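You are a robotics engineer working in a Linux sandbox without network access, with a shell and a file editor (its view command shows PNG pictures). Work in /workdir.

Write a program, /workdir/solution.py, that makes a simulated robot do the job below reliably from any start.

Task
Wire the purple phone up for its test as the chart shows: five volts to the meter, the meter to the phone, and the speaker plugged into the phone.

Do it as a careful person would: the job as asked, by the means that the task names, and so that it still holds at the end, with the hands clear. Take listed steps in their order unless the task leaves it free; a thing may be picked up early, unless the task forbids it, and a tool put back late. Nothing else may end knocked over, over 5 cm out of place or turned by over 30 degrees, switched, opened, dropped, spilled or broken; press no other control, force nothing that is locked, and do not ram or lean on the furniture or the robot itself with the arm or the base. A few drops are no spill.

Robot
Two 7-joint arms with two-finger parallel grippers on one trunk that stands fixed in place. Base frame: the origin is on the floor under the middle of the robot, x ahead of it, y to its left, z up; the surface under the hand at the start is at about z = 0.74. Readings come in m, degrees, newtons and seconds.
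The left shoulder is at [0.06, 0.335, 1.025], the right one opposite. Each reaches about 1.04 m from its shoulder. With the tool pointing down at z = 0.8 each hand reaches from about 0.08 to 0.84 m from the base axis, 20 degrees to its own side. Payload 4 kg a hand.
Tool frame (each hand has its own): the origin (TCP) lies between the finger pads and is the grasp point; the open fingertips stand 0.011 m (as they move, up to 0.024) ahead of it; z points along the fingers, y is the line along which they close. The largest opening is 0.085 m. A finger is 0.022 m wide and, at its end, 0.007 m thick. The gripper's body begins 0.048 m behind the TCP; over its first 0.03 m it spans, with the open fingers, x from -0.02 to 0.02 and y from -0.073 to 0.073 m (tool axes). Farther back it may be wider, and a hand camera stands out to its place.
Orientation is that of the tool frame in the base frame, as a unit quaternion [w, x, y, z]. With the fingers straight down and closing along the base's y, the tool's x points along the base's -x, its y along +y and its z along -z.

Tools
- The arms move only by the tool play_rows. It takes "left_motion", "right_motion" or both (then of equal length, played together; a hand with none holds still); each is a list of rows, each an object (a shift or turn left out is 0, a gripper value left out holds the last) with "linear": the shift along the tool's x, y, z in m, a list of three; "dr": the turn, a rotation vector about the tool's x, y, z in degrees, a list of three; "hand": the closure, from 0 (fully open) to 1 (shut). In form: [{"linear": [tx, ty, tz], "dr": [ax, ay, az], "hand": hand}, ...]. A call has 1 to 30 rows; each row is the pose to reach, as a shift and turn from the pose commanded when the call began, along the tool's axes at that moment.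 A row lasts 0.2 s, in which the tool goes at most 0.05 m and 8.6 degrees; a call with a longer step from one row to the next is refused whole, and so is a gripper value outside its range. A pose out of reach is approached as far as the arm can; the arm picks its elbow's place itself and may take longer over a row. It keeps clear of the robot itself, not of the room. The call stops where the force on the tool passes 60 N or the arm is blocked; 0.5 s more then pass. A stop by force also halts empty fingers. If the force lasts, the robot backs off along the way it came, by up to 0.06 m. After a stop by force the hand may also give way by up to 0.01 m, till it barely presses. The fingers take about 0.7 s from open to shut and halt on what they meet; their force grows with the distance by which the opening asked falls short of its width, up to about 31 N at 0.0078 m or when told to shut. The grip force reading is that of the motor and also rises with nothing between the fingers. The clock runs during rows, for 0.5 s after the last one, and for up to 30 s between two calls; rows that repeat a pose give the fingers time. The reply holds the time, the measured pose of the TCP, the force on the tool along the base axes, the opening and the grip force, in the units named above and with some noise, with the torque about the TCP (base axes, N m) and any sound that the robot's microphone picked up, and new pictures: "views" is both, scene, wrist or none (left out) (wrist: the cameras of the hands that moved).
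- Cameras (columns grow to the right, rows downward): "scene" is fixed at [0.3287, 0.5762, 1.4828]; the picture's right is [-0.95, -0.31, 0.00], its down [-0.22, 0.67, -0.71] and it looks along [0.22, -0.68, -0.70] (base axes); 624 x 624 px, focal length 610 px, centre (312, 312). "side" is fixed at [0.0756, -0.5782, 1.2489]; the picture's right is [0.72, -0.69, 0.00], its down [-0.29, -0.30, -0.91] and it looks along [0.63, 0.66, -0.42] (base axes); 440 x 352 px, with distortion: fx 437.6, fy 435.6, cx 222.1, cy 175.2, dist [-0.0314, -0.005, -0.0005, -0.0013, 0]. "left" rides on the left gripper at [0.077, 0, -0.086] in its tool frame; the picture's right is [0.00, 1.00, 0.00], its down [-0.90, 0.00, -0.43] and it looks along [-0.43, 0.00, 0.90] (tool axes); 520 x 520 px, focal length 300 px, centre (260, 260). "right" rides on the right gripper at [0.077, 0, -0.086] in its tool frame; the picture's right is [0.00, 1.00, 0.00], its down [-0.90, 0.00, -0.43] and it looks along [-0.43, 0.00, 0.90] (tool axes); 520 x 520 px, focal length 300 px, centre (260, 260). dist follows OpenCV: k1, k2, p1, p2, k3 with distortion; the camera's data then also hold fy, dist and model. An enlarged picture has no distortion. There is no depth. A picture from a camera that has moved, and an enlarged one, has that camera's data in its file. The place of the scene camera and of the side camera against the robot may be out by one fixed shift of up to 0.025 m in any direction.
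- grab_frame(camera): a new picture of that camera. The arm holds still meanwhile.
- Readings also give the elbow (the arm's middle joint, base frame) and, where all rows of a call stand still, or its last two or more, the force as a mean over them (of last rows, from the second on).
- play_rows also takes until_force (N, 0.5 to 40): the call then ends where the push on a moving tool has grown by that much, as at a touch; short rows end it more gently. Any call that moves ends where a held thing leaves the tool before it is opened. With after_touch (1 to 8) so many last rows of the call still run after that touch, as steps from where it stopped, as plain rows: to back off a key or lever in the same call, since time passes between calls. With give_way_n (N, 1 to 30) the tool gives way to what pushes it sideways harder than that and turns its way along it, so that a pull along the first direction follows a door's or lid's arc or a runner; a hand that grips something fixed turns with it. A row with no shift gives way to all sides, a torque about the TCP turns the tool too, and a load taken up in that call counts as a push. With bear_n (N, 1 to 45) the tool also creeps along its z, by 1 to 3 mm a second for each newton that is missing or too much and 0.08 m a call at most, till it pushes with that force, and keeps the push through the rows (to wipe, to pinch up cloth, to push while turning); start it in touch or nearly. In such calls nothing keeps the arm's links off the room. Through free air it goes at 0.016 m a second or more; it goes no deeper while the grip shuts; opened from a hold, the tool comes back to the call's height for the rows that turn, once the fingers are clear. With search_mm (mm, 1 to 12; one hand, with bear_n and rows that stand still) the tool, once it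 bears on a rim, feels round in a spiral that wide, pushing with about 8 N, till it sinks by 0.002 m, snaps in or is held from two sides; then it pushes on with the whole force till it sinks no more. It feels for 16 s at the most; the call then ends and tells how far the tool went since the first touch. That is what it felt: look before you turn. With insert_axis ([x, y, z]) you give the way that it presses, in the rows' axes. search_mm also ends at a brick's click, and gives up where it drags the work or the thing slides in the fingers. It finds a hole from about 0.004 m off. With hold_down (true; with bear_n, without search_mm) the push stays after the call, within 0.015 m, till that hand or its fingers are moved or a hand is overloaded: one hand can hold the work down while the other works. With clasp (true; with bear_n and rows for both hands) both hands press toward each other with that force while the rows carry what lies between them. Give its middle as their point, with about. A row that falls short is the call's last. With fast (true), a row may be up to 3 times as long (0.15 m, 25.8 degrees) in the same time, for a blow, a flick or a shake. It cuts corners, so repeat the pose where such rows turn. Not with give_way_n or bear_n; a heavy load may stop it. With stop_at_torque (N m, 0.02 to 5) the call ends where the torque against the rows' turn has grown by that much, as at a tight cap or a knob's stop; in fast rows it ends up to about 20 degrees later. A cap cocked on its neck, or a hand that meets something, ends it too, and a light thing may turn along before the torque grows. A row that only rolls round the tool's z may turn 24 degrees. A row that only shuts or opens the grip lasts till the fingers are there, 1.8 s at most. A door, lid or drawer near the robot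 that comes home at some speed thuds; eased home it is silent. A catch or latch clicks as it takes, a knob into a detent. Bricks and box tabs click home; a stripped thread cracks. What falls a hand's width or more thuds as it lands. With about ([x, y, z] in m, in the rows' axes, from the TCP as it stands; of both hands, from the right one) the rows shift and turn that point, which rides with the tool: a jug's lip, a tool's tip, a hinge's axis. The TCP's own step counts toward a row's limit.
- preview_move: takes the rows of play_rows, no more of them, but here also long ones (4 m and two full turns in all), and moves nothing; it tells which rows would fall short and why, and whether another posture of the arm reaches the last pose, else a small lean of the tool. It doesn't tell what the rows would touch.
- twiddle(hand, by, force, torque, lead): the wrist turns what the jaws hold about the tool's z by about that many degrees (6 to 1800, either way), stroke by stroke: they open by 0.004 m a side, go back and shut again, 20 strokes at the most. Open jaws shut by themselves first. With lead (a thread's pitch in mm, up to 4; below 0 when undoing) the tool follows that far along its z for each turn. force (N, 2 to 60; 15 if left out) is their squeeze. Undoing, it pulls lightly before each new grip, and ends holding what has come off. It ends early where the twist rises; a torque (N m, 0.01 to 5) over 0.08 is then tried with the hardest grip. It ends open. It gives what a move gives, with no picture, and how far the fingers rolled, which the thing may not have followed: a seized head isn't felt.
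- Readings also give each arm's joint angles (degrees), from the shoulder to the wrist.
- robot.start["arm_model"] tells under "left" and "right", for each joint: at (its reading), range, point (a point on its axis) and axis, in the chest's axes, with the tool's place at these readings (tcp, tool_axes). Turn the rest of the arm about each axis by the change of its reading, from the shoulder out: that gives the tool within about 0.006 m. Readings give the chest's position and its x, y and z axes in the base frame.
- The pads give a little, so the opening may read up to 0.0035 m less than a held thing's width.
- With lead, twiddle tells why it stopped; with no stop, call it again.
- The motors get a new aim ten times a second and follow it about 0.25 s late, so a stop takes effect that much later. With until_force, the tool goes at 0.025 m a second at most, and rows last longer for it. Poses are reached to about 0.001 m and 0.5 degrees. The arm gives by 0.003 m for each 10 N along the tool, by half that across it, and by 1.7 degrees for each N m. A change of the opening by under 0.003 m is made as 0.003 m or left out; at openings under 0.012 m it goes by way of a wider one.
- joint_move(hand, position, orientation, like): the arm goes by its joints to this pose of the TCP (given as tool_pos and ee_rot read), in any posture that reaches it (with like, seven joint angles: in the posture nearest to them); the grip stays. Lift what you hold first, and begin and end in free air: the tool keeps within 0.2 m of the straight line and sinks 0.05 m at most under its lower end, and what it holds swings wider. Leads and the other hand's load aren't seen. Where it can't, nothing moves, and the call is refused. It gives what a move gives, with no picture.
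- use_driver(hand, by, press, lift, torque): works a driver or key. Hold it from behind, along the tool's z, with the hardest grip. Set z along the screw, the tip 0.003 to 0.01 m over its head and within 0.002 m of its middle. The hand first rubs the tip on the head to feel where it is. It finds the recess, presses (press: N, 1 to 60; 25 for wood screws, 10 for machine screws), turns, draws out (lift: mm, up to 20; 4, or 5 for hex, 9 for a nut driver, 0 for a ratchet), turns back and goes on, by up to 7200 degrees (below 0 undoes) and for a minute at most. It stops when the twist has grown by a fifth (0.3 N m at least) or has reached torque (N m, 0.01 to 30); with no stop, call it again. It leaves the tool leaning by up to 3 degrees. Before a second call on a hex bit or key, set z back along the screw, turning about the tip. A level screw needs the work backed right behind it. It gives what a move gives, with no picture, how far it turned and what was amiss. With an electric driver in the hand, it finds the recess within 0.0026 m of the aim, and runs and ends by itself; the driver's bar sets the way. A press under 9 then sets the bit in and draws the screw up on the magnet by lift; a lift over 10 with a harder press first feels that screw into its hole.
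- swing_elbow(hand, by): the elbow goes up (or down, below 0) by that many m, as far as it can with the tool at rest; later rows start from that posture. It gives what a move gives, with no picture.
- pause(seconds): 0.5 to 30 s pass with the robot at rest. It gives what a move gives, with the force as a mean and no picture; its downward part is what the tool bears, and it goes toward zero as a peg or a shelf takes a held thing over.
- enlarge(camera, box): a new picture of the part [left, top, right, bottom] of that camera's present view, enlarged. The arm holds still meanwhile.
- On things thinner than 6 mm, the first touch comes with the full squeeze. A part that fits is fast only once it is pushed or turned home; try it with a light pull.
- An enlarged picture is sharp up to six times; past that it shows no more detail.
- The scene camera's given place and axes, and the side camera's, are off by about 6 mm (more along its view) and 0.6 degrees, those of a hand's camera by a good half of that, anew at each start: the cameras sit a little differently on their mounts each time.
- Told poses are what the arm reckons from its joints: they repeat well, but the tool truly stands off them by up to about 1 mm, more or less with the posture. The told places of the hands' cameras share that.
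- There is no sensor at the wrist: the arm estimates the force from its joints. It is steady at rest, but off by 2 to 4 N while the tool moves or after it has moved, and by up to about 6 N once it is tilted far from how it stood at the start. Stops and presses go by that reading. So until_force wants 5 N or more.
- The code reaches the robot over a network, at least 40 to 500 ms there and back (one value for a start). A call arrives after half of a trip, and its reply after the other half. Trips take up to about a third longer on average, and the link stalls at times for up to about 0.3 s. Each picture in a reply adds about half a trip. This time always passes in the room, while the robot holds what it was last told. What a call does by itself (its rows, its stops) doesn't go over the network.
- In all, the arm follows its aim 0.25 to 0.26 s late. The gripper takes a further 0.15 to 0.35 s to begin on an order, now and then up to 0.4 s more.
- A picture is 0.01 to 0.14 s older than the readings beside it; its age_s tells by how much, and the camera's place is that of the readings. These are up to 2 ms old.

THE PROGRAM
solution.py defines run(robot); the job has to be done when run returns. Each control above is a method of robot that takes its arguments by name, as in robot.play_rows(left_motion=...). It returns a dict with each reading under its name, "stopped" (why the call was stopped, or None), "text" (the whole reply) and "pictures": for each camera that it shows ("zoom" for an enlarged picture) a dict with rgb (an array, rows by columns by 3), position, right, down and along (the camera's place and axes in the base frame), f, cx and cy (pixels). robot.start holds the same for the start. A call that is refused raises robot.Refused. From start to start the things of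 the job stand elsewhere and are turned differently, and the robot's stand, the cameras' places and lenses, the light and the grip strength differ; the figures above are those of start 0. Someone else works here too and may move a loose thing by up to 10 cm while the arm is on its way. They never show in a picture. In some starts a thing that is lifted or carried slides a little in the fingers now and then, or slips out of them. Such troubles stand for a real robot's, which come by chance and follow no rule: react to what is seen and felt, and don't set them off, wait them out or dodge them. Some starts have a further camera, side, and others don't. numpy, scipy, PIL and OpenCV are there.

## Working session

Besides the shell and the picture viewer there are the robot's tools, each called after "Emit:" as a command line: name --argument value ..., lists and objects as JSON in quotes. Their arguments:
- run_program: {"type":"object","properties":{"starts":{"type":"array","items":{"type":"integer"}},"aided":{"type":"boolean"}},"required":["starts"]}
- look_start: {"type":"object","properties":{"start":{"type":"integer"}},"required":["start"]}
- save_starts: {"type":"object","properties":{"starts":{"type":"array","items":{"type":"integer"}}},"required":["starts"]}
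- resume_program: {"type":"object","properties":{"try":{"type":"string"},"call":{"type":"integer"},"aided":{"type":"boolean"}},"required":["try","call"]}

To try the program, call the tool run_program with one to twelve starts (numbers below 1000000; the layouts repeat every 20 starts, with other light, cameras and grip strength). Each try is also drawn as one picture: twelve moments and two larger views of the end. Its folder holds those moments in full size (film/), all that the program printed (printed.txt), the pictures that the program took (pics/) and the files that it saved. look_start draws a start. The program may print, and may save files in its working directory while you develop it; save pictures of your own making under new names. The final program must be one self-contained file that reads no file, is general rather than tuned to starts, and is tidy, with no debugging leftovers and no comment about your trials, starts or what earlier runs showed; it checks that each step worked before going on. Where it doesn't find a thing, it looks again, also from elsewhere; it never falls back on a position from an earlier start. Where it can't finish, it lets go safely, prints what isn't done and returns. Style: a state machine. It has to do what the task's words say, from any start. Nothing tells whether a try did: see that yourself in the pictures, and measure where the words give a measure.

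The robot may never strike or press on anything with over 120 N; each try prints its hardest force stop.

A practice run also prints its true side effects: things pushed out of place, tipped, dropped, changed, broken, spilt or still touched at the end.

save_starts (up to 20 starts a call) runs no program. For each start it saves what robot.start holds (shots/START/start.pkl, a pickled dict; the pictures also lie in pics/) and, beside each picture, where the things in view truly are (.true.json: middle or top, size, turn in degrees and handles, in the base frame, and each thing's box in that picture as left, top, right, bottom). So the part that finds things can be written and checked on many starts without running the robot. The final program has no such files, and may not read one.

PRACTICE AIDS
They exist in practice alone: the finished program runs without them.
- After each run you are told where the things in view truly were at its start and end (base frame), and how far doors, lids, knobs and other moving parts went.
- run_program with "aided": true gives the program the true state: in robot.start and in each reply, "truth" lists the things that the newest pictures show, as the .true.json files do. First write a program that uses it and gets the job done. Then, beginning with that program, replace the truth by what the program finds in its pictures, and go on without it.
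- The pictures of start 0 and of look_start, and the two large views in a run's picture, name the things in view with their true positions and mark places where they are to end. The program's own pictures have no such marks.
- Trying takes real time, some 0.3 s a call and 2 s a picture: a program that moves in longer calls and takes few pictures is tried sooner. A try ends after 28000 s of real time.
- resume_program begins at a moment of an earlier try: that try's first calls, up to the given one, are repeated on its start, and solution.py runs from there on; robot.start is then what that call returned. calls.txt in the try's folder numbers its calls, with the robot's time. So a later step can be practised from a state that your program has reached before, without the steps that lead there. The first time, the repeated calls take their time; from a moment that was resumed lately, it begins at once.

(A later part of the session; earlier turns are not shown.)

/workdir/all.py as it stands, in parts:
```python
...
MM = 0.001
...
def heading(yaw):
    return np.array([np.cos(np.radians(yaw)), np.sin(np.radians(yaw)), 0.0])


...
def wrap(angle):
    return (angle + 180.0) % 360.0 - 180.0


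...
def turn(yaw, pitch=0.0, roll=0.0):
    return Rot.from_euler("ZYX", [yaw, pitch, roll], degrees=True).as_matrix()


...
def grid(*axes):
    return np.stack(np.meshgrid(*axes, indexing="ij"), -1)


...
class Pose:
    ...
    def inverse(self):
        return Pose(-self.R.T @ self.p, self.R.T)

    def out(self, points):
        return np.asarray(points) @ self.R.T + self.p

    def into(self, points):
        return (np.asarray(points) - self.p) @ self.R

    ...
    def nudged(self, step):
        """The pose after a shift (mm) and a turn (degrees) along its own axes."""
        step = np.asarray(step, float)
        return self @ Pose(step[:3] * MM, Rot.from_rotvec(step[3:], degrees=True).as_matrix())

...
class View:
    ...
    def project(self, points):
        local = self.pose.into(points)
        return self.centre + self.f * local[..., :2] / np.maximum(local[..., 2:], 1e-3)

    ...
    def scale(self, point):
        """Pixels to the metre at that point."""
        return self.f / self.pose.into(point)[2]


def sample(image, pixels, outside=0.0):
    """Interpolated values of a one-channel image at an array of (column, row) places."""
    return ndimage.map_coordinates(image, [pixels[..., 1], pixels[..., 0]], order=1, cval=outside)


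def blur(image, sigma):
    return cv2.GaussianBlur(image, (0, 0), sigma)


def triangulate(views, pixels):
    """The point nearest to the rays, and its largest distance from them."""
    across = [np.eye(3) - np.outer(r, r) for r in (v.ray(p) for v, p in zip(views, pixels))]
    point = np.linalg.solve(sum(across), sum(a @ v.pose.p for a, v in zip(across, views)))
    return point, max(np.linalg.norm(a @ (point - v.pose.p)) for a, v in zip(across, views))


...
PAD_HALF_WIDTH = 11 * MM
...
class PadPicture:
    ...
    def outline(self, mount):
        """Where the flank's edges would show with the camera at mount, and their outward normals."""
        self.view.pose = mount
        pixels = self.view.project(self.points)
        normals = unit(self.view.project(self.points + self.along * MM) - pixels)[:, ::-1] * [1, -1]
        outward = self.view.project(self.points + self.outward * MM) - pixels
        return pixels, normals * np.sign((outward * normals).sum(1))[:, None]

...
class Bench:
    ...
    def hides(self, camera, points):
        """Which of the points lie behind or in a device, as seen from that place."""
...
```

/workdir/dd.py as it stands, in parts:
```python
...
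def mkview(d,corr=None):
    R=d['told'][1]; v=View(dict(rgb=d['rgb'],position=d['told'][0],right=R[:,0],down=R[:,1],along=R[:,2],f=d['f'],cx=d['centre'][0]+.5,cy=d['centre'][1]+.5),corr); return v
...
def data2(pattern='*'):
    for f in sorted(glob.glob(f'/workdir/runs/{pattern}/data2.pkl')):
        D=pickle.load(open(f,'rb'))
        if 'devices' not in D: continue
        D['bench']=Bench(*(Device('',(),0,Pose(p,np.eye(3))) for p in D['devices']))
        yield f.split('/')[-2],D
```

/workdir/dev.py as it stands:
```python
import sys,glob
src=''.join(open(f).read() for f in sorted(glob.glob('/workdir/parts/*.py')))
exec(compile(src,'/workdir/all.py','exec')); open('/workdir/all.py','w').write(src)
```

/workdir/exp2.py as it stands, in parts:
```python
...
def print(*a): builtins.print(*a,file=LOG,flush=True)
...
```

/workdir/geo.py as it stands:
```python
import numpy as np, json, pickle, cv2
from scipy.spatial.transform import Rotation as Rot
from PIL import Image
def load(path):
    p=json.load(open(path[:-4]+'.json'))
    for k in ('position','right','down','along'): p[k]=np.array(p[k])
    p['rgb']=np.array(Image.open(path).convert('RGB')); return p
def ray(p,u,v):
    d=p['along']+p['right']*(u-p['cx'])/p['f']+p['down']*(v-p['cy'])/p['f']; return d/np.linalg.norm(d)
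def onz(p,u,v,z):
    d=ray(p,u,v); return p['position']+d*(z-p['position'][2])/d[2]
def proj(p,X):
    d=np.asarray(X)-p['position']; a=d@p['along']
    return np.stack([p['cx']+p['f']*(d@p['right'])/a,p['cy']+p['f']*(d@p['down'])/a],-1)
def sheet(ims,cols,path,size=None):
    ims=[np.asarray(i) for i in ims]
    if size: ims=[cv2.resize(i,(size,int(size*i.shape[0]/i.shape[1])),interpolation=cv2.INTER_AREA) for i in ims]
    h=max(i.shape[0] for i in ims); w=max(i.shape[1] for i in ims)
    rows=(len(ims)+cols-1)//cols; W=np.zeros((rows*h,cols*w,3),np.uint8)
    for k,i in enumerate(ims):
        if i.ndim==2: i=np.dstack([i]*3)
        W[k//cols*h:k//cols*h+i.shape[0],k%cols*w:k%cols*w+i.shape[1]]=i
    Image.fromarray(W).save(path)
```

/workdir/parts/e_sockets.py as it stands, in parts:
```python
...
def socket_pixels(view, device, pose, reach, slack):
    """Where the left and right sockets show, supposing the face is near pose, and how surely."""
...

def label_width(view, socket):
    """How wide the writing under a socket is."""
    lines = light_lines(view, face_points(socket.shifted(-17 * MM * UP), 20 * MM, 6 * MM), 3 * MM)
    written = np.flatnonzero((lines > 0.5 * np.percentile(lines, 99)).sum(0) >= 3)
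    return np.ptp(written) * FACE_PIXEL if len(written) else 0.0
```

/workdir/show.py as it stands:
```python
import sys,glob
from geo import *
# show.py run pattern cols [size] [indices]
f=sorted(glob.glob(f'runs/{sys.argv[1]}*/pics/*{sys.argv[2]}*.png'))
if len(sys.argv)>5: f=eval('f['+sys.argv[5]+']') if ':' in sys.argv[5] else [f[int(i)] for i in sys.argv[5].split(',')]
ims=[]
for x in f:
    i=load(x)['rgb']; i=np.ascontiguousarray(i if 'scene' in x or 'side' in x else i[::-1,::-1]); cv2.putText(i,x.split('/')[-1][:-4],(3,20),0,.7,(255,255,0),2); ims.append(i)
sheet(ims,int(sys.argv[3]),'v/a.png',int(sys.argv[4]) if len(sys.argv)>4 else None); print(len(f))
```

View /workdir/runs/011_start47/film.png

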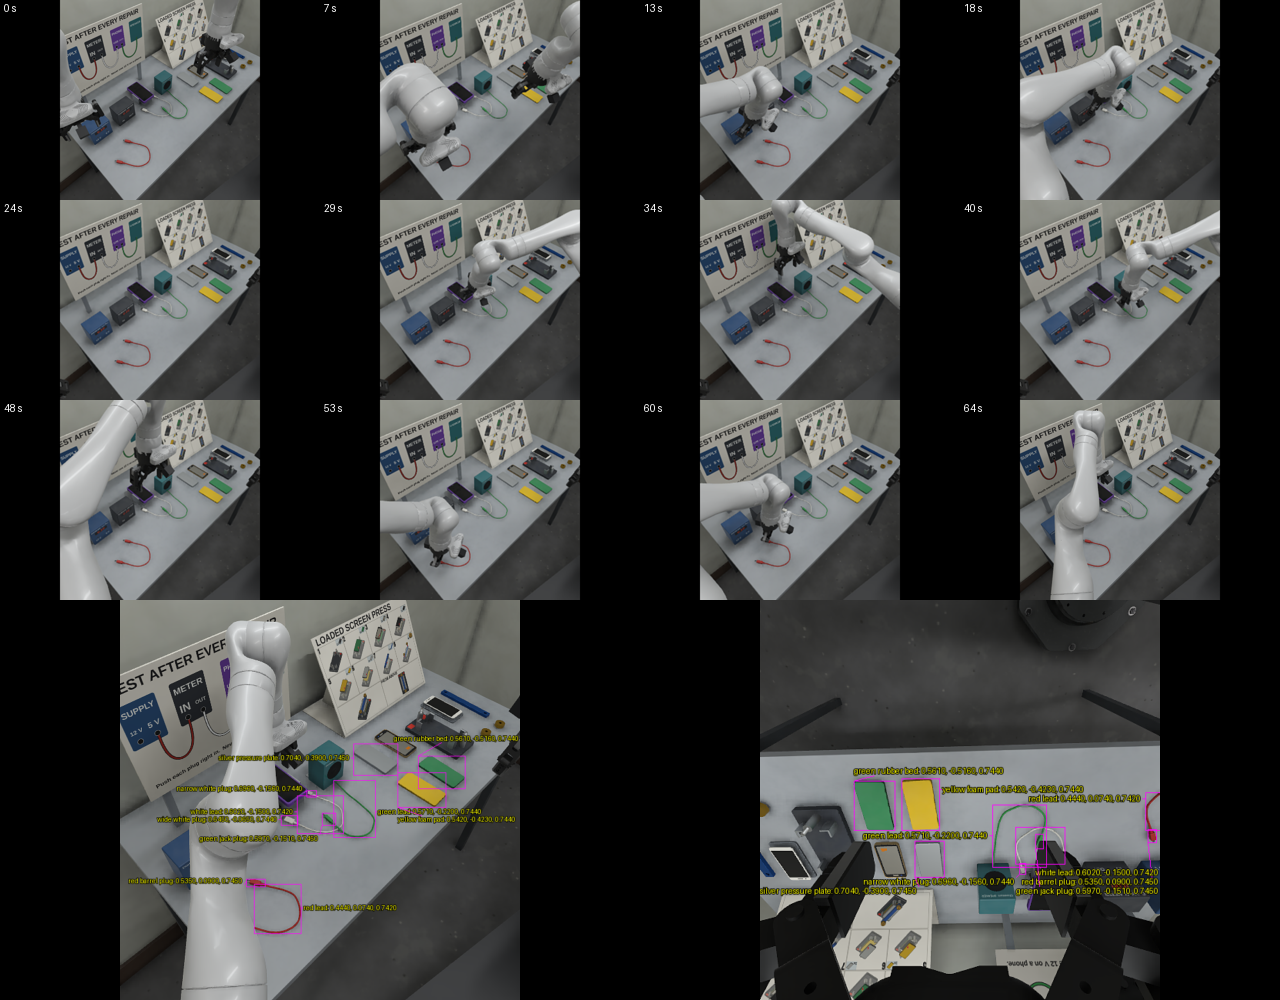

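```bash
cd /workdir && cat > parts/g_leads.py <<'E'


# ---------------------------------------------------------------- leads and plugs

@dataclass(frozen=True)
class Kind:
    """A kind of plug: its lead's colour, its body's width and height, and its metal tip's length."""
    name: str
    colour: str
    width: float
    height: float
    tip: float


BARREL = Kind("barrel", "red", 11 * MM, 11 * MM, 10 * MM)
WIDE = Kind("wide", "white", 16 * MM, 9 * MM, 9 * MM)
NARROW = Kind("narrow", "white", 12 * MM, 8 * MM, 6 * MM)
JACK = Kind("jack", "green", 9.5 * MM, 9.5 * MM, 14 * MM)
KINDS = (BARREL, WIDE, NARROW, JACK)
COLOURS = ("red", "white", "green")
HALF_BODY = 13 * MM
CABLE = 4 * MM


@dataclass
class Plug:
    """A plug as seen: the middle of its body, with x toward its tip."""
    kind: Kind
    pose: Pose
    score: float


def disc(diameter):
    size = int(diameter) | 1
    return cv2.getStructuringElement(cv2.MORPH_ELLIPSE, (size, size))


def grown(mask, radius):
    return cv2.dilate(mask.astype(np.uint8), disc(2 * radius + 1)) > 0


def strong_colour(rgb, colour):
    """From 0 to 1: how clearly each pixel of a picture without colour cast is red, or green."""
    red, green, blue = np.moveaxis(rgb + 8, -1, 0)
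    excess = red / np.maximum(green, blue) if colour == "red" else green / np.maximum(red, 1.1 * blue)
    return np.clip((np.log(excess) - 0.05) / (0.7 if colour == "red" else 0.4), 0, 1)


class Plan:
    """The table from straight above, in the bench's frame, with how much each place looks like each lead."""

    FRONT, LEFT, RIGHT, BACK = -0.297, 0.236, -0.375, 0.065

    def __init__(self, bench, views, pixel, around=None, height=4.5 * MM):
        self.bench, self.pixel, self.height = bench, pixel, height
        self.low, high = np.array([self.FRONT, self.RIGHT]), np.array([self.BACK, self.LEFT])
        if around is not None:
            self.low, high = bench.pose.into(around)[:2] - 0.055, bench.pose.into(around)[:2] + 0.055
        flat = grid(*(np.arange(a, b, pixel) for a, b in zip(self.low, high)))
        self.points = bench.pose.out(np.dstack([flat, np.full(flat.shape[:2], height)]))
        on_table = (flat[..., 0] > self.FRONT) & (flat[..., 1] < self.LEFT)
        self.leads = {colour: np.zeros(flat.shape[:2], np.float32) for colour in COLOURS}
        self.seen = np.zeros(flat.shape[:2], bool)
        for view in views:
            pixels = view.project(self.points).astype(np.float32)
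            seen = on_table & (pixels.min(-1) > 1) & (pixels.max(-1) < len(view.rgb) - 2)
            seen &= ~bench.hides(view.pose.p, self.points)
            if seen.sum() > 100:
                rgb = cv2.remap(blur(view.rgb, 0.6), pixels[..., 0], pixels[..., 1], cv2.INTER_LINEAR)
                for colour, likeness in self.classify(rgb, seen).items():
                    self.leads[colour] = np.maximum(self.leads[colour], likeness * seen)
                self.seen |= seen

    def classify(self, rgb, seen):
        cast = np.median(rgb[seen], axis=0)
        leads = {colour: strong_colour(rgb / cast * cast.mean(), colour) for colour in ("red", "green")}
        light = rgb[..., cast.argsort()[:2]].mean(2)
        bare = seen & ~grown(np.maximum(leads["red"], leads["green"]) > 0.3, 2 * MM / self.pixel)
        nearest = ndimage.distance_transform_edt(~bare, return_distances=False, return_indices=True)
        ground = cv2.medianBlur(light[tuple(nearest)].astype(np.uint8), int(0.045 / self.pixel) | 1) + 1.0
        leads["white"] = np.clip(np.log((light + 1) / ground) / np.clip(np.log(256 / ground), 0.04, 0.22), 0, 1)
        return leads

    def cell(self, points):
        """Column and row of those points."""
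        return ((self.bench.pose.into(points)[..., :2] - self.low) / self.pixel)[..., ::-1]

    def mask(self, colour):
        """The lead of that colour, without specks."""
        likely = blur(self.leads[colour], 0.5 * MM / self.pixel)
        labels, count = ndimage.label(likely > 0.45)
        sure = ndimage.sum(likely > 0.7, labels, np.arange(count + 1)) * self.pixel ** 2 > 25 * MM ** 2
        return sure[labels] & (labels > 0)


@functools.lru_cache(maxsize=None)
def plug_pattern(kind):
    """Groups of points that have the lead's colour, and of points just beside them that don't."""
    half, sides = kind.width / 2 / MM, (-1, 1)
    along = np.linspace(-11, 11, 12)
    pairs = [[((x, side * (half - 1.3)), (x, side * (half + 1.3))) for x in along] for side in sides]
    pairs.append([((-11.7, side * y), (-14.5, side * (y + 1))) for y in (3.6, half - 1) for side in sides])
    pairs.append([((11.7, y), (14.5 if kind.colour != "white" else 16 + kind.tip / MM, y))
                  for y in np.linspace(-half + 1.5, half - 1.5, 5)])
    pairs.append([((x, 0), (x, side * 5.5)) for x in np.linspace(-25, -17, 5) for side in sides])
    pairs.append([((x, 0), (x + 48, side * 1.5)) for x in np.linspace(-20, -14, 4) for side in sides])
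    groups = np.array([[k == group for group, points in enumerate(pairs) for _ in points] for k in range(len(pairs))])
    points = np.array(sum(pairs, [])) * MM
    return points[:, 0], points[:, 1], (groups / groups.sum(1, keepdims=True)).T


def plug_contrast(plan, image, kind, places):
    """How well such a plug fits at each (x, y, yaw) of the bench's frame, for each part of its outline."""
    inside, outside, groups = plug_pattern(kind)
    cos, sin = np.cos(places[..., 2:]), np.sin(places[..., 2:])
    values = []
    for x, y in (inside.T, outside.T):
        flat = np.stack([places[..., :1] + cos * x - sin * y, places[..., 1:2] + sin * x + cos * y], -1)
        values.append(sample(image, ((flat - plan.low) / plan.pixel)[..., ::-1]))
    return (values[0] - values[1]) @ groups


def find_plugs(plan, colour):
    """The plugs of that lead that show in the plan, best first."""
    image = blur(plan.leads[colour], 0.5 * MM)  if False else blur(plan.leads[colour], 0.5 * MM / plan.pixel)
    depth = blur(ndimage.distance_transform_edt(plan.mask(colour)).astype(np.float32), 1.0) * plan.pixel
    labels, count = ndimage.label(depth > 3.4 * MM)
    found = []
    for middle in ndimage.center_of_mass(depth, labels, range(1, count + 1)):
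        for kind in (kind for kind in KINDS if kind.colour == colour):
            yaw, along, across = np.moveaxis(grid(np.radians(np.arange(0, 360, 6)), np.arange(-12, 13, 1.5) * MM,
                                                  np.arange(-2, 3) * MM), -1, 0)
            x, y = plan.low + np.array(middle) * plan.pixel
            places = np.stack([x + along * np.cos(yaw) - across * np.sin(yaw),
                               y + along * np.sin(yaw) + across * np.cos(yaw), yaw], -1).reshape(-1, 3)
            for step in (0.6, 0.3, 0.15, 0.0):
                scores = plug_contrast(plan, image, kind, places).mean(-1)
                best = places[scores.argmax()]
                places = best + grid(*[np.arange(-3, 4)] * 3).reshape(-1, 3) * [MM, MM, 0.04] * step
            pose = plan.bench.pose @ Pose(np.r_[best[:2], kind.height / 2], turn(np.degrees(best[2])))
            found.append(Plug(kind, pose, scores.max()))
    plugs = []
    for plug in sorted(found, key=lambda plug: -plug.score):
        if plug.score > 0.4 and all(np.linalg.norm(plug.pose.p - other.pose.p) > 10 * MM for other in plugs):
            plugs.append(plug)
    return plugs
E
sed -i 's/    image = blur(plan.leads\[colour\], 0.5 \* MM)  if False else /    image = /' parts/g_leads.py
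cat > t_lead.py <<'E'
from dd import *
import time,sys
KN={'red barrel plug':(BARREL,0),'wide white plug':(WIDE,.5),'narrow white plug':(NARROW,2),'green jack plug':(JACK,-2)}
def draw(plan,plugs=()):
    im=np.dstack([plan.seen*50.]*3)
    for c,col in (('red',(255,0,0)),('green',(0,255,0)),('white',(255,255,255))):
        im+=plan.leads[c][...,None]*np.array(col)*(.4+.6*plan.mask(c)[...,None])
    im=im.clip(0,255).astype('uint8')
    for p in plugs:
        w=p.kind.width/2; q=plan.cell(p.pose.out([[-.013,-w,0],[.013,-w,0],[.013+p.kind.tip,0,0],[.013,w,0],[-.013,w,0]]))
        cv2.polylines(im,[q.round().astype('int32')],True,(0,200,255),1)
    return np.ascontiguousarray(im[::-1,::-1])
def err(t,plugs):
    k,o=KN[t['name']]; T=Pose(np.array(t['centre'])+heading(t['yaw']+90)*o*MM,turn(t['yaw']+90))
    p=min(plugs,key=lambda p:np.linalg.norm(p.pose.p-T.p),default=None)
    if p is None or np.linalg.norm(p.pose.p-T.p)>.015: return f'{k.name}:MISS',None
    e=T.into(p.pose.p)*1000; return f"{k.name[0]}{'' if p.kind==k else '!'} {p.score:.2f} {e[0]:.1f},{e[1]:.1f},{wrap(p.pose.yaw-T.yaw):.0f}",p
if __name__=='__main__':
  ims=[]
  for n,D in data2():
    for h in ('left','right'):
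        t=time.time(); plan=Plan(D['bench'],[mkview(D[f'{h}_survey{k}']) for k in (0,1)],.7*MM); P=sum((find_plugs(plan,c) for c in COLOURS),[])
        E=[err(t,P) for t in D['truth'] if t['name'] in KN]
        print(n[9:],h[0],' | '.join(e[0] for e in E),'EXTRA',[(p.kind.name,round(p.score,2)) for p in P if not any(p is e[1] for e in E)],round(time.time()-t,1))
        if h=='left': ims.append(draw(plan,P))
  sheet(ims,4,'v/a.png',480)
E
python t_lead.py
```

```text
41 l b 0.67 -2.5,2.9,5 | b 0.82 1.4,2.7,2 | w! 0.61 -0.8,2.1,-1 | n 0.73 0.4,2.5,1 | j 0.82 1.1,2.2,-1 EXTRA [] 1.0
41 r b 0.60 3.1,4.2,6 | b 0.79 5.4,3.2,1 | w! 0.61 3.7,3.4,-2 | n 0.72 3.5,3.3,1 | j 0.83 2.4,0.7,-2 EXTRA [('wide', np.float64(0.4))] 1.0
44 l b 0.76 -1.4,2.6,4 | b 0.87 -1.0,2.2,-0 | w 0.87 1.2,1.7,1 | n 0.75 0.7,1.2,-2 | j 0.65 0.5,1.4,-0 EXTRA [] 0.8
44 r b 0.75 1.7,2.8,5 | b 0.88 1.9,1.5,0 | w 0.92 5.3,-0.8,1 | n 0.85 4.4,-2.5,-2 | j 0.70 2.7,-2.2,-1 EXTRA [] 0.9
42 l b 0.87 0.4,-3.0,1 | b 0.92 0.3,-3.4,-0 | w 0.79 -1.8,-0.2,-0 | n 0.85 -2.5,-2.2,-0 | j 0.85 -1.0,-4.5,-2 EXTRA [] 0.8
42 r b 0.88 -0.5,-0.9,1 | b 0.91 0.2,-1.1,-0 | w 0.81 -0.4,1.4,0 | n 0.85 -0.5,-0.1,-1 | j 0.83 0.2,-1.5,-1 EXTRA [] 0.9
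43 l b 0.70 0.7,-0.7,-5 | b 0.79 0.7,1.4,1 | w 0.94 0.4,0.9,0 | n 0.89 0.5,-0.4,-0 | j 0.86 0.1,-1.2,-1 EXTRA [] 0.9
43 r b 0.70 2.3,-1.2,-4 | b 0.81 2.0,1.3,1 | w 0.92 1.1,2.0,1 | n 0.88 1.1,1.7,-0 | j 0.85 1.7,1.8,-2 EXTRA [] 0.9
46 l b 0.71 3.4,3.2,3 | b 0.82 2.3,1.6,0 | w 0.84 1.7,1.9,2 | n 0.67 2.4,1.2,-1 | j 0.84 -0.2,0.1,-1 EXTRA [] 0.9
46 r b 0.71 2.3,1.4,3 | b 0.83 1.4,0.3,1 | w 0.85 0.5,1.0,2 | n 0.66 1.4,-0.0,-1 | j 0.84 -1.0,-1.3,-1 EXTRA [('narrow', np.float64(0.46))] 1.0
47 l b 0.82 0.1,0.3,2 | b 0.87 0.9,0.4,1 | w 0.89 1.6,-0.8,0 | n 0.58 2.3,-2.3,-2 | j 0.83 0.6,-0.3,-0 EXTRA [] 0.9
47 r b 0.82 0.2,-0.6,2 | b 0.88 1.4,-0.6,1 | w 0.92 3.2,-2.4,0 | n 0.59 3.4,-4.7,-3 | j 0.87 2.3,-1.5,-0 EXTRA [('wide', np.float64(0.48))] 0.9
48 l b 0.73 0.1,-0.5,2 | b 0.84 0.1,-0.6,1 | w 0.86 0.2,-1.6,1 | n 0.80 -0.7,-2.0,-1 | j 0.84 -2.2,-2.1,-1 EXTRA [] 0.9
48 r b 0.74 3.1,1.5,3 | b 0.83 3.5,1.3,2 | w 0.87 2.1,1.6,2 | n 0.83 2.0,0.8,-0 | j 0.79 0.7,0.3,-1 EXTRA [] 0.9
49 l b 0.85 2.1,1.0,1 | b 0.81 2.2,0.1,-1 | w 0.88 1.0,0.6,0 | n 0.81 1.6,-0.7,0 | j 0.80 0.9,-0.3,-1 EXTRA [] 0.9
49 r b 0.89 2.5,0.8,0 | b 0.84 1.4,-0.2,-2 | w 0.89 0.5,1.0,-0 | n 0.83 -0.4,-0.3,-1 | j 0.84 -0.8,0.2,-1 EXTRA [] 0.9
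50 l b 0.90 3.5,1.4,0 | b 0.92 3.1,0.8,-1 | w 0.83 3.9,1.7,0 | n 0.84 3.3,0.2,-0 | j 0.87 1.1,-0.6,-1 EXTRA [] 0.8
50 r b 0.91 0.2,0.1,0 | b 0.91 -0.2,0.6,-0 | w 0.79 -0.3,-0.5,0 | n 0.82 -0.6,-0.4,-1 | j 0.86 -2.2,0.4,-1 EXTRA [] 0.9
53 l b 0.71 0.9,-0.9,-3 | b 0.82 -0.1,0.5,1 | w 0.90 0.3,-0.3,-1 | n 0.88 -0.7,-1.2,-1 | j 0.62 -1.3,-0.2,-0 EXTRA [] 0.8
53 r b 0.72 0.3,-0.9,-4 | b 0.82 0.0,0.5,1 | w 0.93 1.2,-0.2,-1 | n 0.87 1.0,-1.3,-1 | j 0.63 0.7,-0.7,-0 EXTRA [] 0.8
55 l b 0.87 0.3,5.1,1 | b 0.84 1.0,3.6,-1 | w! 0.83 -0.6,3.3,1 | n 0.77 0.2,3.1,-1 | j 0.85 -2.9,3.2,-1 EXTRA [] 0.9
55 r b 0.87 1.6,-6.7,1 | b 0.83 1.4,-5.9,-1 | w! 0.84 4.3,-4.2,-0 | n 0.78 4.0,-2.4,-2 | j 0.83 1.8,0.4,-2 EXTRA [] 0.8
56 l b 0.90 -0.9,-0.9,1 | b 0.89 -0.8,-2.8,-0 | w 0.84 1.4,-2.6,0 | n 0.80 2.1,-4.9,-1 | j 0.83 0.3,-5.3,-1 EXTRA [] 0.9
56 r b 0.90 -0.7,0.5,1 | b 0.88 -1.1,0.1,-1 | w 0.87 -0.7,-0.7,0 | n 0.83 -0.3,-1.4,-1 | j 0.80 -2.6,-0.3,-2 EXTRA [] 0.9
57 l b 0.88 0.4,0.2,1 | b 0.92 0.0,-0.6,0 | w 0.84 -0.2,-1.8,0 | n 0.82 -0.5,-2.9,-2 | j 0.87 -0.1,-1.9,-1 EXTRA [] 0.9
57 r b 0.88 -0.1,-2.3,1 | b 0.91 -0.2,-1.7,0 | w! 0.82 -0.4,-2.3,0 | n 0.83 -0.4,-2.5,-1 | j 0.88 -1.0,-1.3,-1 EXTRA [] 0.9
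58 l b 0.75 2.4,3.4,1 | b 0.85 2.7,2.9,1 | w 0.85 1.2,2.8,1 | n 0.69 1.5,0.8,-1 | j 0.83 -0.6,2.2,-1 EXTRA [] 0.9
58 r b 0.75 3.4,2.8,2 | b 0.85 3.8,2.6,1 | w! 0.82 3.3,3.1,1 | n 0.71 2.9,1.6,-1 | j 0.83 1.3,2.7,-2 EXTRA [] 0.9
```

View /workdir/v/a.png

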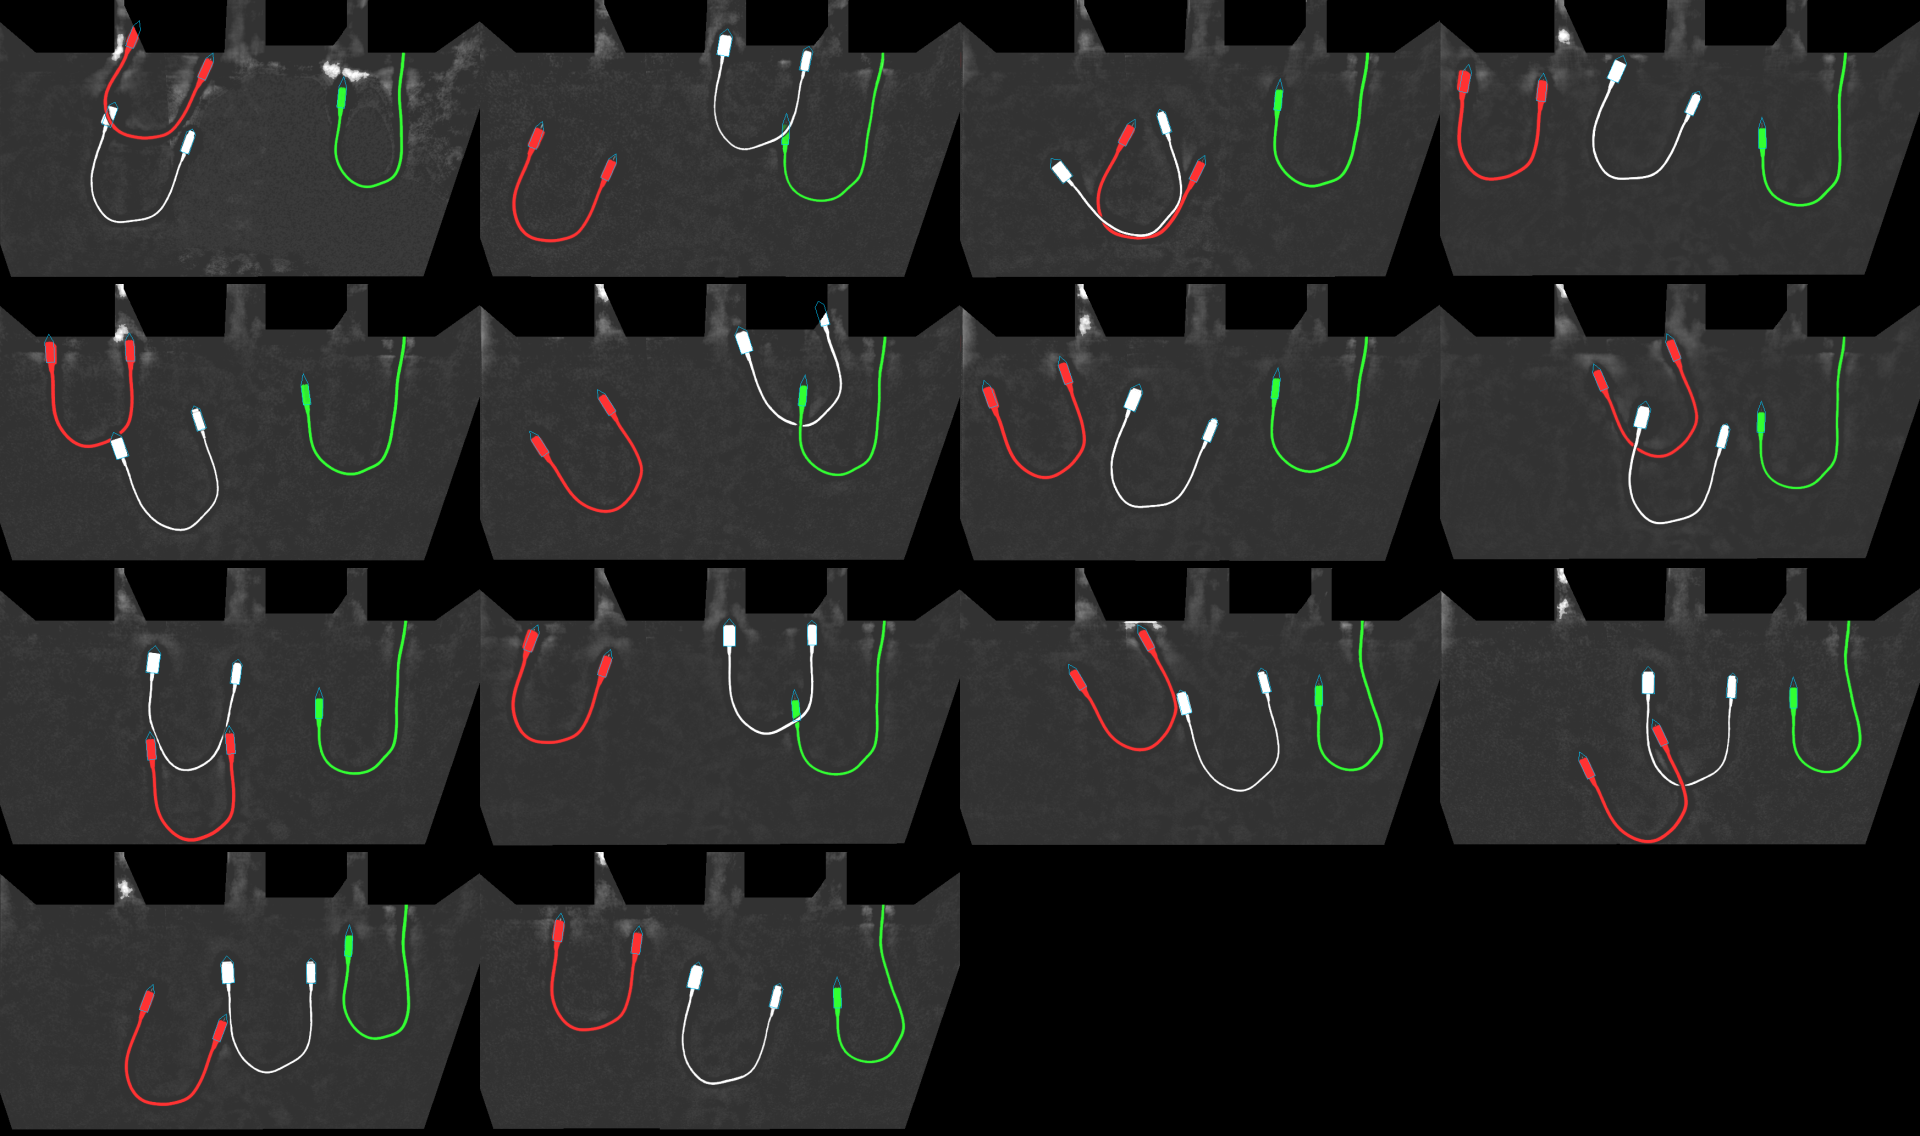

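```bash
cd /workdir && python - <<'E'
s=open('parts/e_sockets.py').read()
s=s.replace('''def label_width''','''def fit_camera_turn(arm, views, device):
    """The camera's mount, turned about the pads so that near and far pictures agree on the sockets."""
    pixels, likeness = zip(*(socket_pixels(view, device, device.pose, 12 * MM, 2 * MM) for view in views))
    pivot = Pose(np.array([PAD_HALF_WIDTH, 0.0, -9 * MM]), np.eye(3))

    def mounted(step):
        mount = pivot.nudged(np.r_[0, 0, 0, step]) @ pivot.inverse() @ arm.mount
        for view in views:
            view.pose = view.told @ arm.told_mount.inverse() @ mount
        return mount

    def misses(step):
        mounted(step)
        points = np.array([triangulate(views, column)[0] for column in zip(*pixels)])
        errors = [(view.project(points) - seen).ravel() / view.scale(points[0]) for view, seen in zip(views, pixels)]
        return np.r_[np.concatenate(errors) / (0.25 * MM), step / 0.5]

    step = least_squares(misses, np.zeros(3), diff_step=None, x_scale=0.1).x
    return mounted(step if min(likeness) > 0.4 and np.abs(step).max() < 2.5 else np.zeros(3))


def label_width''').replace(', diff_step=None, x_scale=0.1','')
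open('parts/e_sockets.py','w').write(s)

s=open('parts/g_leads.py').read()
s=s.replace('''                self.seen |= seen

''','''                self.seen |= seen
        self.masks = {colour: self.blobs(colour) for colour in COLOURS}
        for colour in COLOURS:
            self.masks[colour] = self.longest(colour)

''')
a=s.index('    def mask(self'); b=s.index('@functools.lru_cache(maxsize=None)\ndef plug_pattern')
s=s[:a]+'''    def blobs(self, colour):
        likely = blur(self.leads[colour], 0.5 * MM / self.pixel)
        labels, count = ndimage.label(likely > 0.45)
        sure = ndimage.sum(likely > 0.7, labels, np.arange(count + 1)) * self.pixel ** 2 > 20 * MM ** 2
        return sure[labels] & (labels > 0)

    def longest(self, colour):
        """The blobs of that colour that are long, or join a long one under another lead."""
        own = self.masks[colour]
        bridges = self.others(colour) & (self.distance(own) < 12 * MM)
        labels, _ = ndimage.label(grown(own | bridges, 2 * MM / self.pixel))
        lengths = [0.0] + [np.hypot(rows.stop - rows.start, columns.stop - columns.start) * self.pixel
                           for rows, columns in ndimage.find_objects(labels)]
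        return own & (np.array(lengths) > 0.055)[labels]

    def others(self, colour):
        return np.any([mask for name, mask in self.masks.items() if name != colour], axis=0)

    def distance(self, mask):
        """From each place to the nearest one in the mask."""
        if not mask.any():
            return np.ones(mask.shape, np.float32)
        return cv2.distanceTransform((~mask).astype(np.uint8), cv2.DIST_L2, 5) * self.pixel

    def flat(self, mask):
        """The (x, y) of the mask's places in the bench's frame."""
        return self.low + np.argwhere(mask) * self.pixel


'''+s[b:]
s=s.replace("blur(ndimage.distance_transform_edt(plan.mask(colour)).astype(np.float32), 1.0) * plan.pixel","blur(plan.distance(~plan.masks[colour]), 1.0)")
s=s.replace("half, sides = kind.width / 2 / MM, (-1, 1)","half, sides = kind.width / 2 / MM - (0.6 if kind.colour == \"white\" else 0.0), (-1, 1)")
open('parts/g_leads.py','w').write(s)
E
sed -i 's/plan.mask(c)/plan.masks[c]/' t_lead.py
cat > t_top.py <<'E'
from t_lead import *
ims=[]
for n,D in data2():
    out=[]
    for k in D:
        if not k.startswith(sys.argv[1]): continue
        t=D['truth'][int(k.split('_')[1])]; kind=KN[t['name']][0]
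        plan=Plan(D['bench'],[mkview(D[k])],.35*MM,np.array(t['centre']),kind.height*float(sys.argv[2])); P=find_plugs(plan,kind.colour); out.append(err(t,P)[0])
        if kind.colour=='white': ims.append(draw(plan,P))
    print(n[9:],' | '.join(out))
sheet(ims,9,'v/a.png',200)
E
python t_lead.py | grep -E '!|MISS|float' | cut -c1-170; python t_top.py top .6; python t_top.py hover .9
```

```text
46 r b 0.71 2.3,1.4,3 | b 0.83 1.4,0.3,1 | w 0.90 0.5,1.0,1 | n 0.75 1.3,0.2,-0 | j 0.84 -1.0,-1.3,-1 EXTRA [('narrow', np.float64(0.47))] 1.3
47 r b 0.82 0.3,-0.4,2 | b 0.88 1.2,-0.6,1 | w 0.92 3.3,-2.5,-1 | n 0.63 3.0,-4.9,-4 | j 0.87 2.3,-1.5,-0 EXTRA [('wide', np.float64(0.5))] 1.1
41 n 0.80 0.9,2.4,-0 | j 0.94 2.3,2.0,-0 | b 0.97 -0.1,0.8,0 | b 0.98 0.7,1.7,1 | w 0.75 -0.5,0.8,-1
44 n 0.96 1.1,-0.5,-0 | j 0.81 2.0,-0.3,1 | b 0.98 0.4,0.5,1 | b 0.98 0.4,1.5,-0 | w 0.93 -0.1,0.5,1
42 n 0.95 -0.6,-0.1,-0 | j 0.95 0.2,-0.6,0 | b 0.98 0.1,-2.2,0 | b 0.98 -0.0,-1.8,-0 | w 0.94 -1.7,-0.6,-1
43 n 0.92 0.2,0.9,-0 | j 0.93 1.5,0.4,-1 | b 0.98 1.0,-0.2,0 | b 0.98 0.0,0.3,-0 | w 0.96 -0.5,-0.1,-0
46 n 0.89 -0.2,0.3,-0 | j 0.95 0.4,-0.4,-0 | b 0.98 0.6,0.2,0 | b 0.98 0.5,0.6,-0 | w 0.95 0.3,0.2,1
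47 n 0.89 0.4,-1.5,0 | j 0.95 1.0,-0.3,0 | b 0.98 0.2,-0.6,-1 | b 0.98 0.6,0.2,-0
48 n 0.94 0.3,0.8,0 | j 0.94 0.6,0.5,-0 | b 0.98 -1.5,-0.5,-0 | b 0.98 -0.5,0.2,-0 | w 0.96 -0.8,-0.8,0
49 n 0.94 -0.4,0.4,-0 | j 0.95 0.4,0.7,-0 | b 0.98 0.9,0.4,0 | b 0.98 0.6,0.1,0 | w 0.95 -0.0,0.2,0
50 n 0.90 -0.5,-0.3,-1 | j 0.94 -0.6,-0.4,-0 | b 0.98 2.7,0.3,-1 | b 0.98 2.5,0.6,-1 | w 0.92 1.6,0.5,-0
53 n 0.95 -0.7,0.1,-1 | j 0.76 1.3,-0.2,-0 | b 0.98 0.7,-0.2,-0 | b 0.98 0.2,-0.4,-0 | w 0.96 -0.4,0.3,-1
55 n 0.88 5.9,-4.2,-0 | j 0.90 4.7,-3.1,-0 | b 0.98 -0.1,2.5,0 | b 0.98 -0.3,1.4,0 | w 0.92 -1.2,1.6,0
56 n 0.94 -0.6,-0.3,-1 | j 0.93 -0.4,0.3,-0 | b 0.98 0.0,-1.1,0 | b 0.98 -0.1,-1.7,-0 | w 0.95 0.0,-1.3,0
57 n 0.90 -1.2,-0.7,-0 | j 0.95 -0.7,-0.5,1 | b 0.98 1.2,-0.2,-0 | b 0.98 0.8,0.2,0 | w 0.94 -0.3,-0.9,0
58 n 0.89 0.3,1.9,-0 | j 0.94 1.7,1.8,-0 | b 0.98 0.2,1.2,-0 | b 0.98 1.3,1.6,0 | w 0.95 -0.0,2.0,-0
41 n 0.80 0.8,1.0,-1 | j 0.92 0.9,1.4,-0 | w 0.61 -0.0,1.1,-1
44 j 0.75 2.3,-0.2,1 | b 0.90 0.2,0.5,0 | b 0.90 0.0,1.3,-0
42 n 0.95 0.3,0.5,-0 | j 0.93 0.2,-0.2,0 | b 0.90 -0.6,-0.9,-0 | b 0.90 -0.5,-0.4,-0 | w 0.84 0.9,0.2,-1
43 n 0.77 -2.1,0.5,-0 | j 0.92 -1.9,0.2,-1 | b 0.89 1.6,-0.0,-0 | b 0.90 0.7,0.3,0 | w 0.89 0.5,-0.0,1
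46 n 0.86 1.3,0.0,-1 | j 0.93 0.9,-0.5,-0 | b 0.91 -0.5,-0.4,-0 | b 0.90 -0.4,0.3,-0 | w 0.81 1.2,-0.2,0
47 j 0.93 -0.1,-0.3,0 | b 0.90 0.3,-0.4,0 | b 0.90 0.6,0.5,0
48 n 0.83 0.9,0.3,0 | j 0.92 -0.5,0.4,-0 | b 0.90 -1.3,0.1,-0 | b 0.90 -0.8,0.8,-0 | w 0.86 -1.0,-0.6,-1
49 n 0.88 -0.3,-0.2,0 | j 0.92 -0.3,-0.1,-1 | b 0.90 1.2,0.4,1 | b 0.90 1.1,0.4,1 | w 0.85 0.7,0.2,1
50 n 0.81 -2.0,-0.3,-0 | j 0.92 -2.7,-0.4,0 | b 0.89 1.9,0.2,-1 | b 0.89 1.9,0.6,-1 | w 0.87 1.5,-0.0,0
53 n 0.91 -0.3,-0.2,-0 | j 0.80 -0.0,-0.3,0 | b 0.91 0.3,-0.7,-1 | b 0.90 -0.1,-0.3,-0 | w 0.94 -0.1,-0.0,-1
55 n 0.78 1.9,-3.4,-1 | j 0.88 0.6,-3.8,-1 | b 0.90 -0.2,1.5,0 | w 0.91 -0.0,1.4,1
56 n 0.91 -1.7,-0.4,-0 | j 0.92 -1.6,0.5,-0 | b 0.88 2.4,-0.1,0 | b 0.88 2.4,-0.4,-0 | w 0.95 1.9,-0.0,0
57 n 0.91 -2.2,-0.1,-0 | j 0.94 -2.7,0.4,0 | b 0.89 2.0,0.2,-0 | b 0.89 1.6,0.5,-0 | w 0.94 1.4,-0.6,1
58 n 0.84 0.1,1.0,0 | j 0.91 0.0,1.3,-0 | b 0.90 -0.3,0.3,0 | b 0.90 0.6,0.4,0 | w 0.92 -0.4,1.6,0
```

View /workdir/v/a.png

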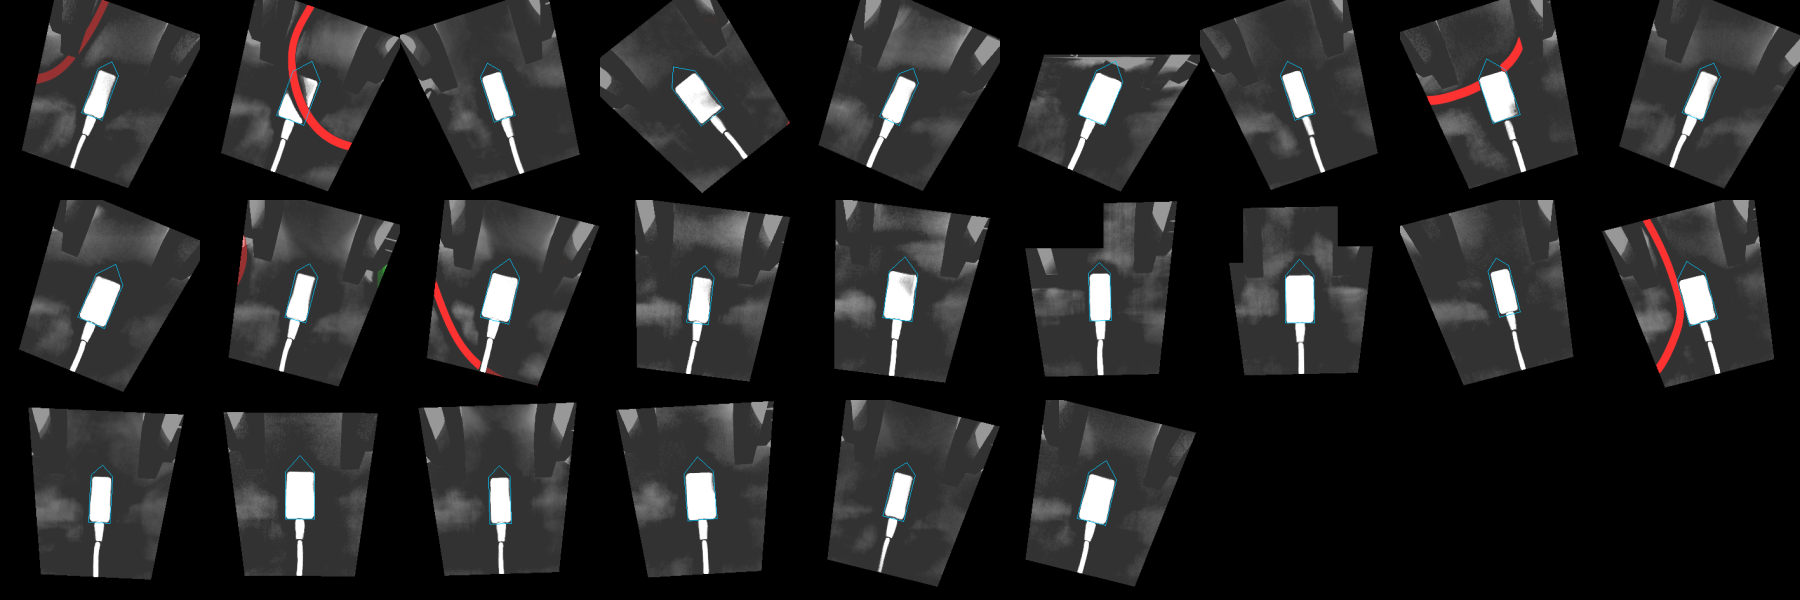

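```bash
cd /workdir && grep -l "as told" runs/*/log.txt; head -5 runs/011_start55/log.txt; ls runs/011_start55/pics | head -20; python show.py 011_start55 zoom 6 300 0:10
```

```text
supply [ 0.00097863 -0.00530486 -0.0022779 ] [0.65321116 0.20043937 0.7804221 ]
meter [ 0.00278822 -0.00252097 -0.00163615] [0.64154572 0.06117044 0.78106385]
phone [ 0.00549758 -0.01313376  0.00132167] [ 0.62977218 -0.09152492  0.78402167]
reach 14.64488188483125
narrow white plug 0.06064327009167351 49.183780560961395
000_left.json
000_left.png
000_right.json
000_right.png
000_scene.json
000_scene.png
000_side.json
000_side.png
002_zoom.json
002_zoom.png
003_zoom.json
003_zoom.png
006_zoom.json
006_zoom.png
007_zoom.json
007_zoom.png
009_left.json
009_left.png
011_right.json
011_right.png
10
```

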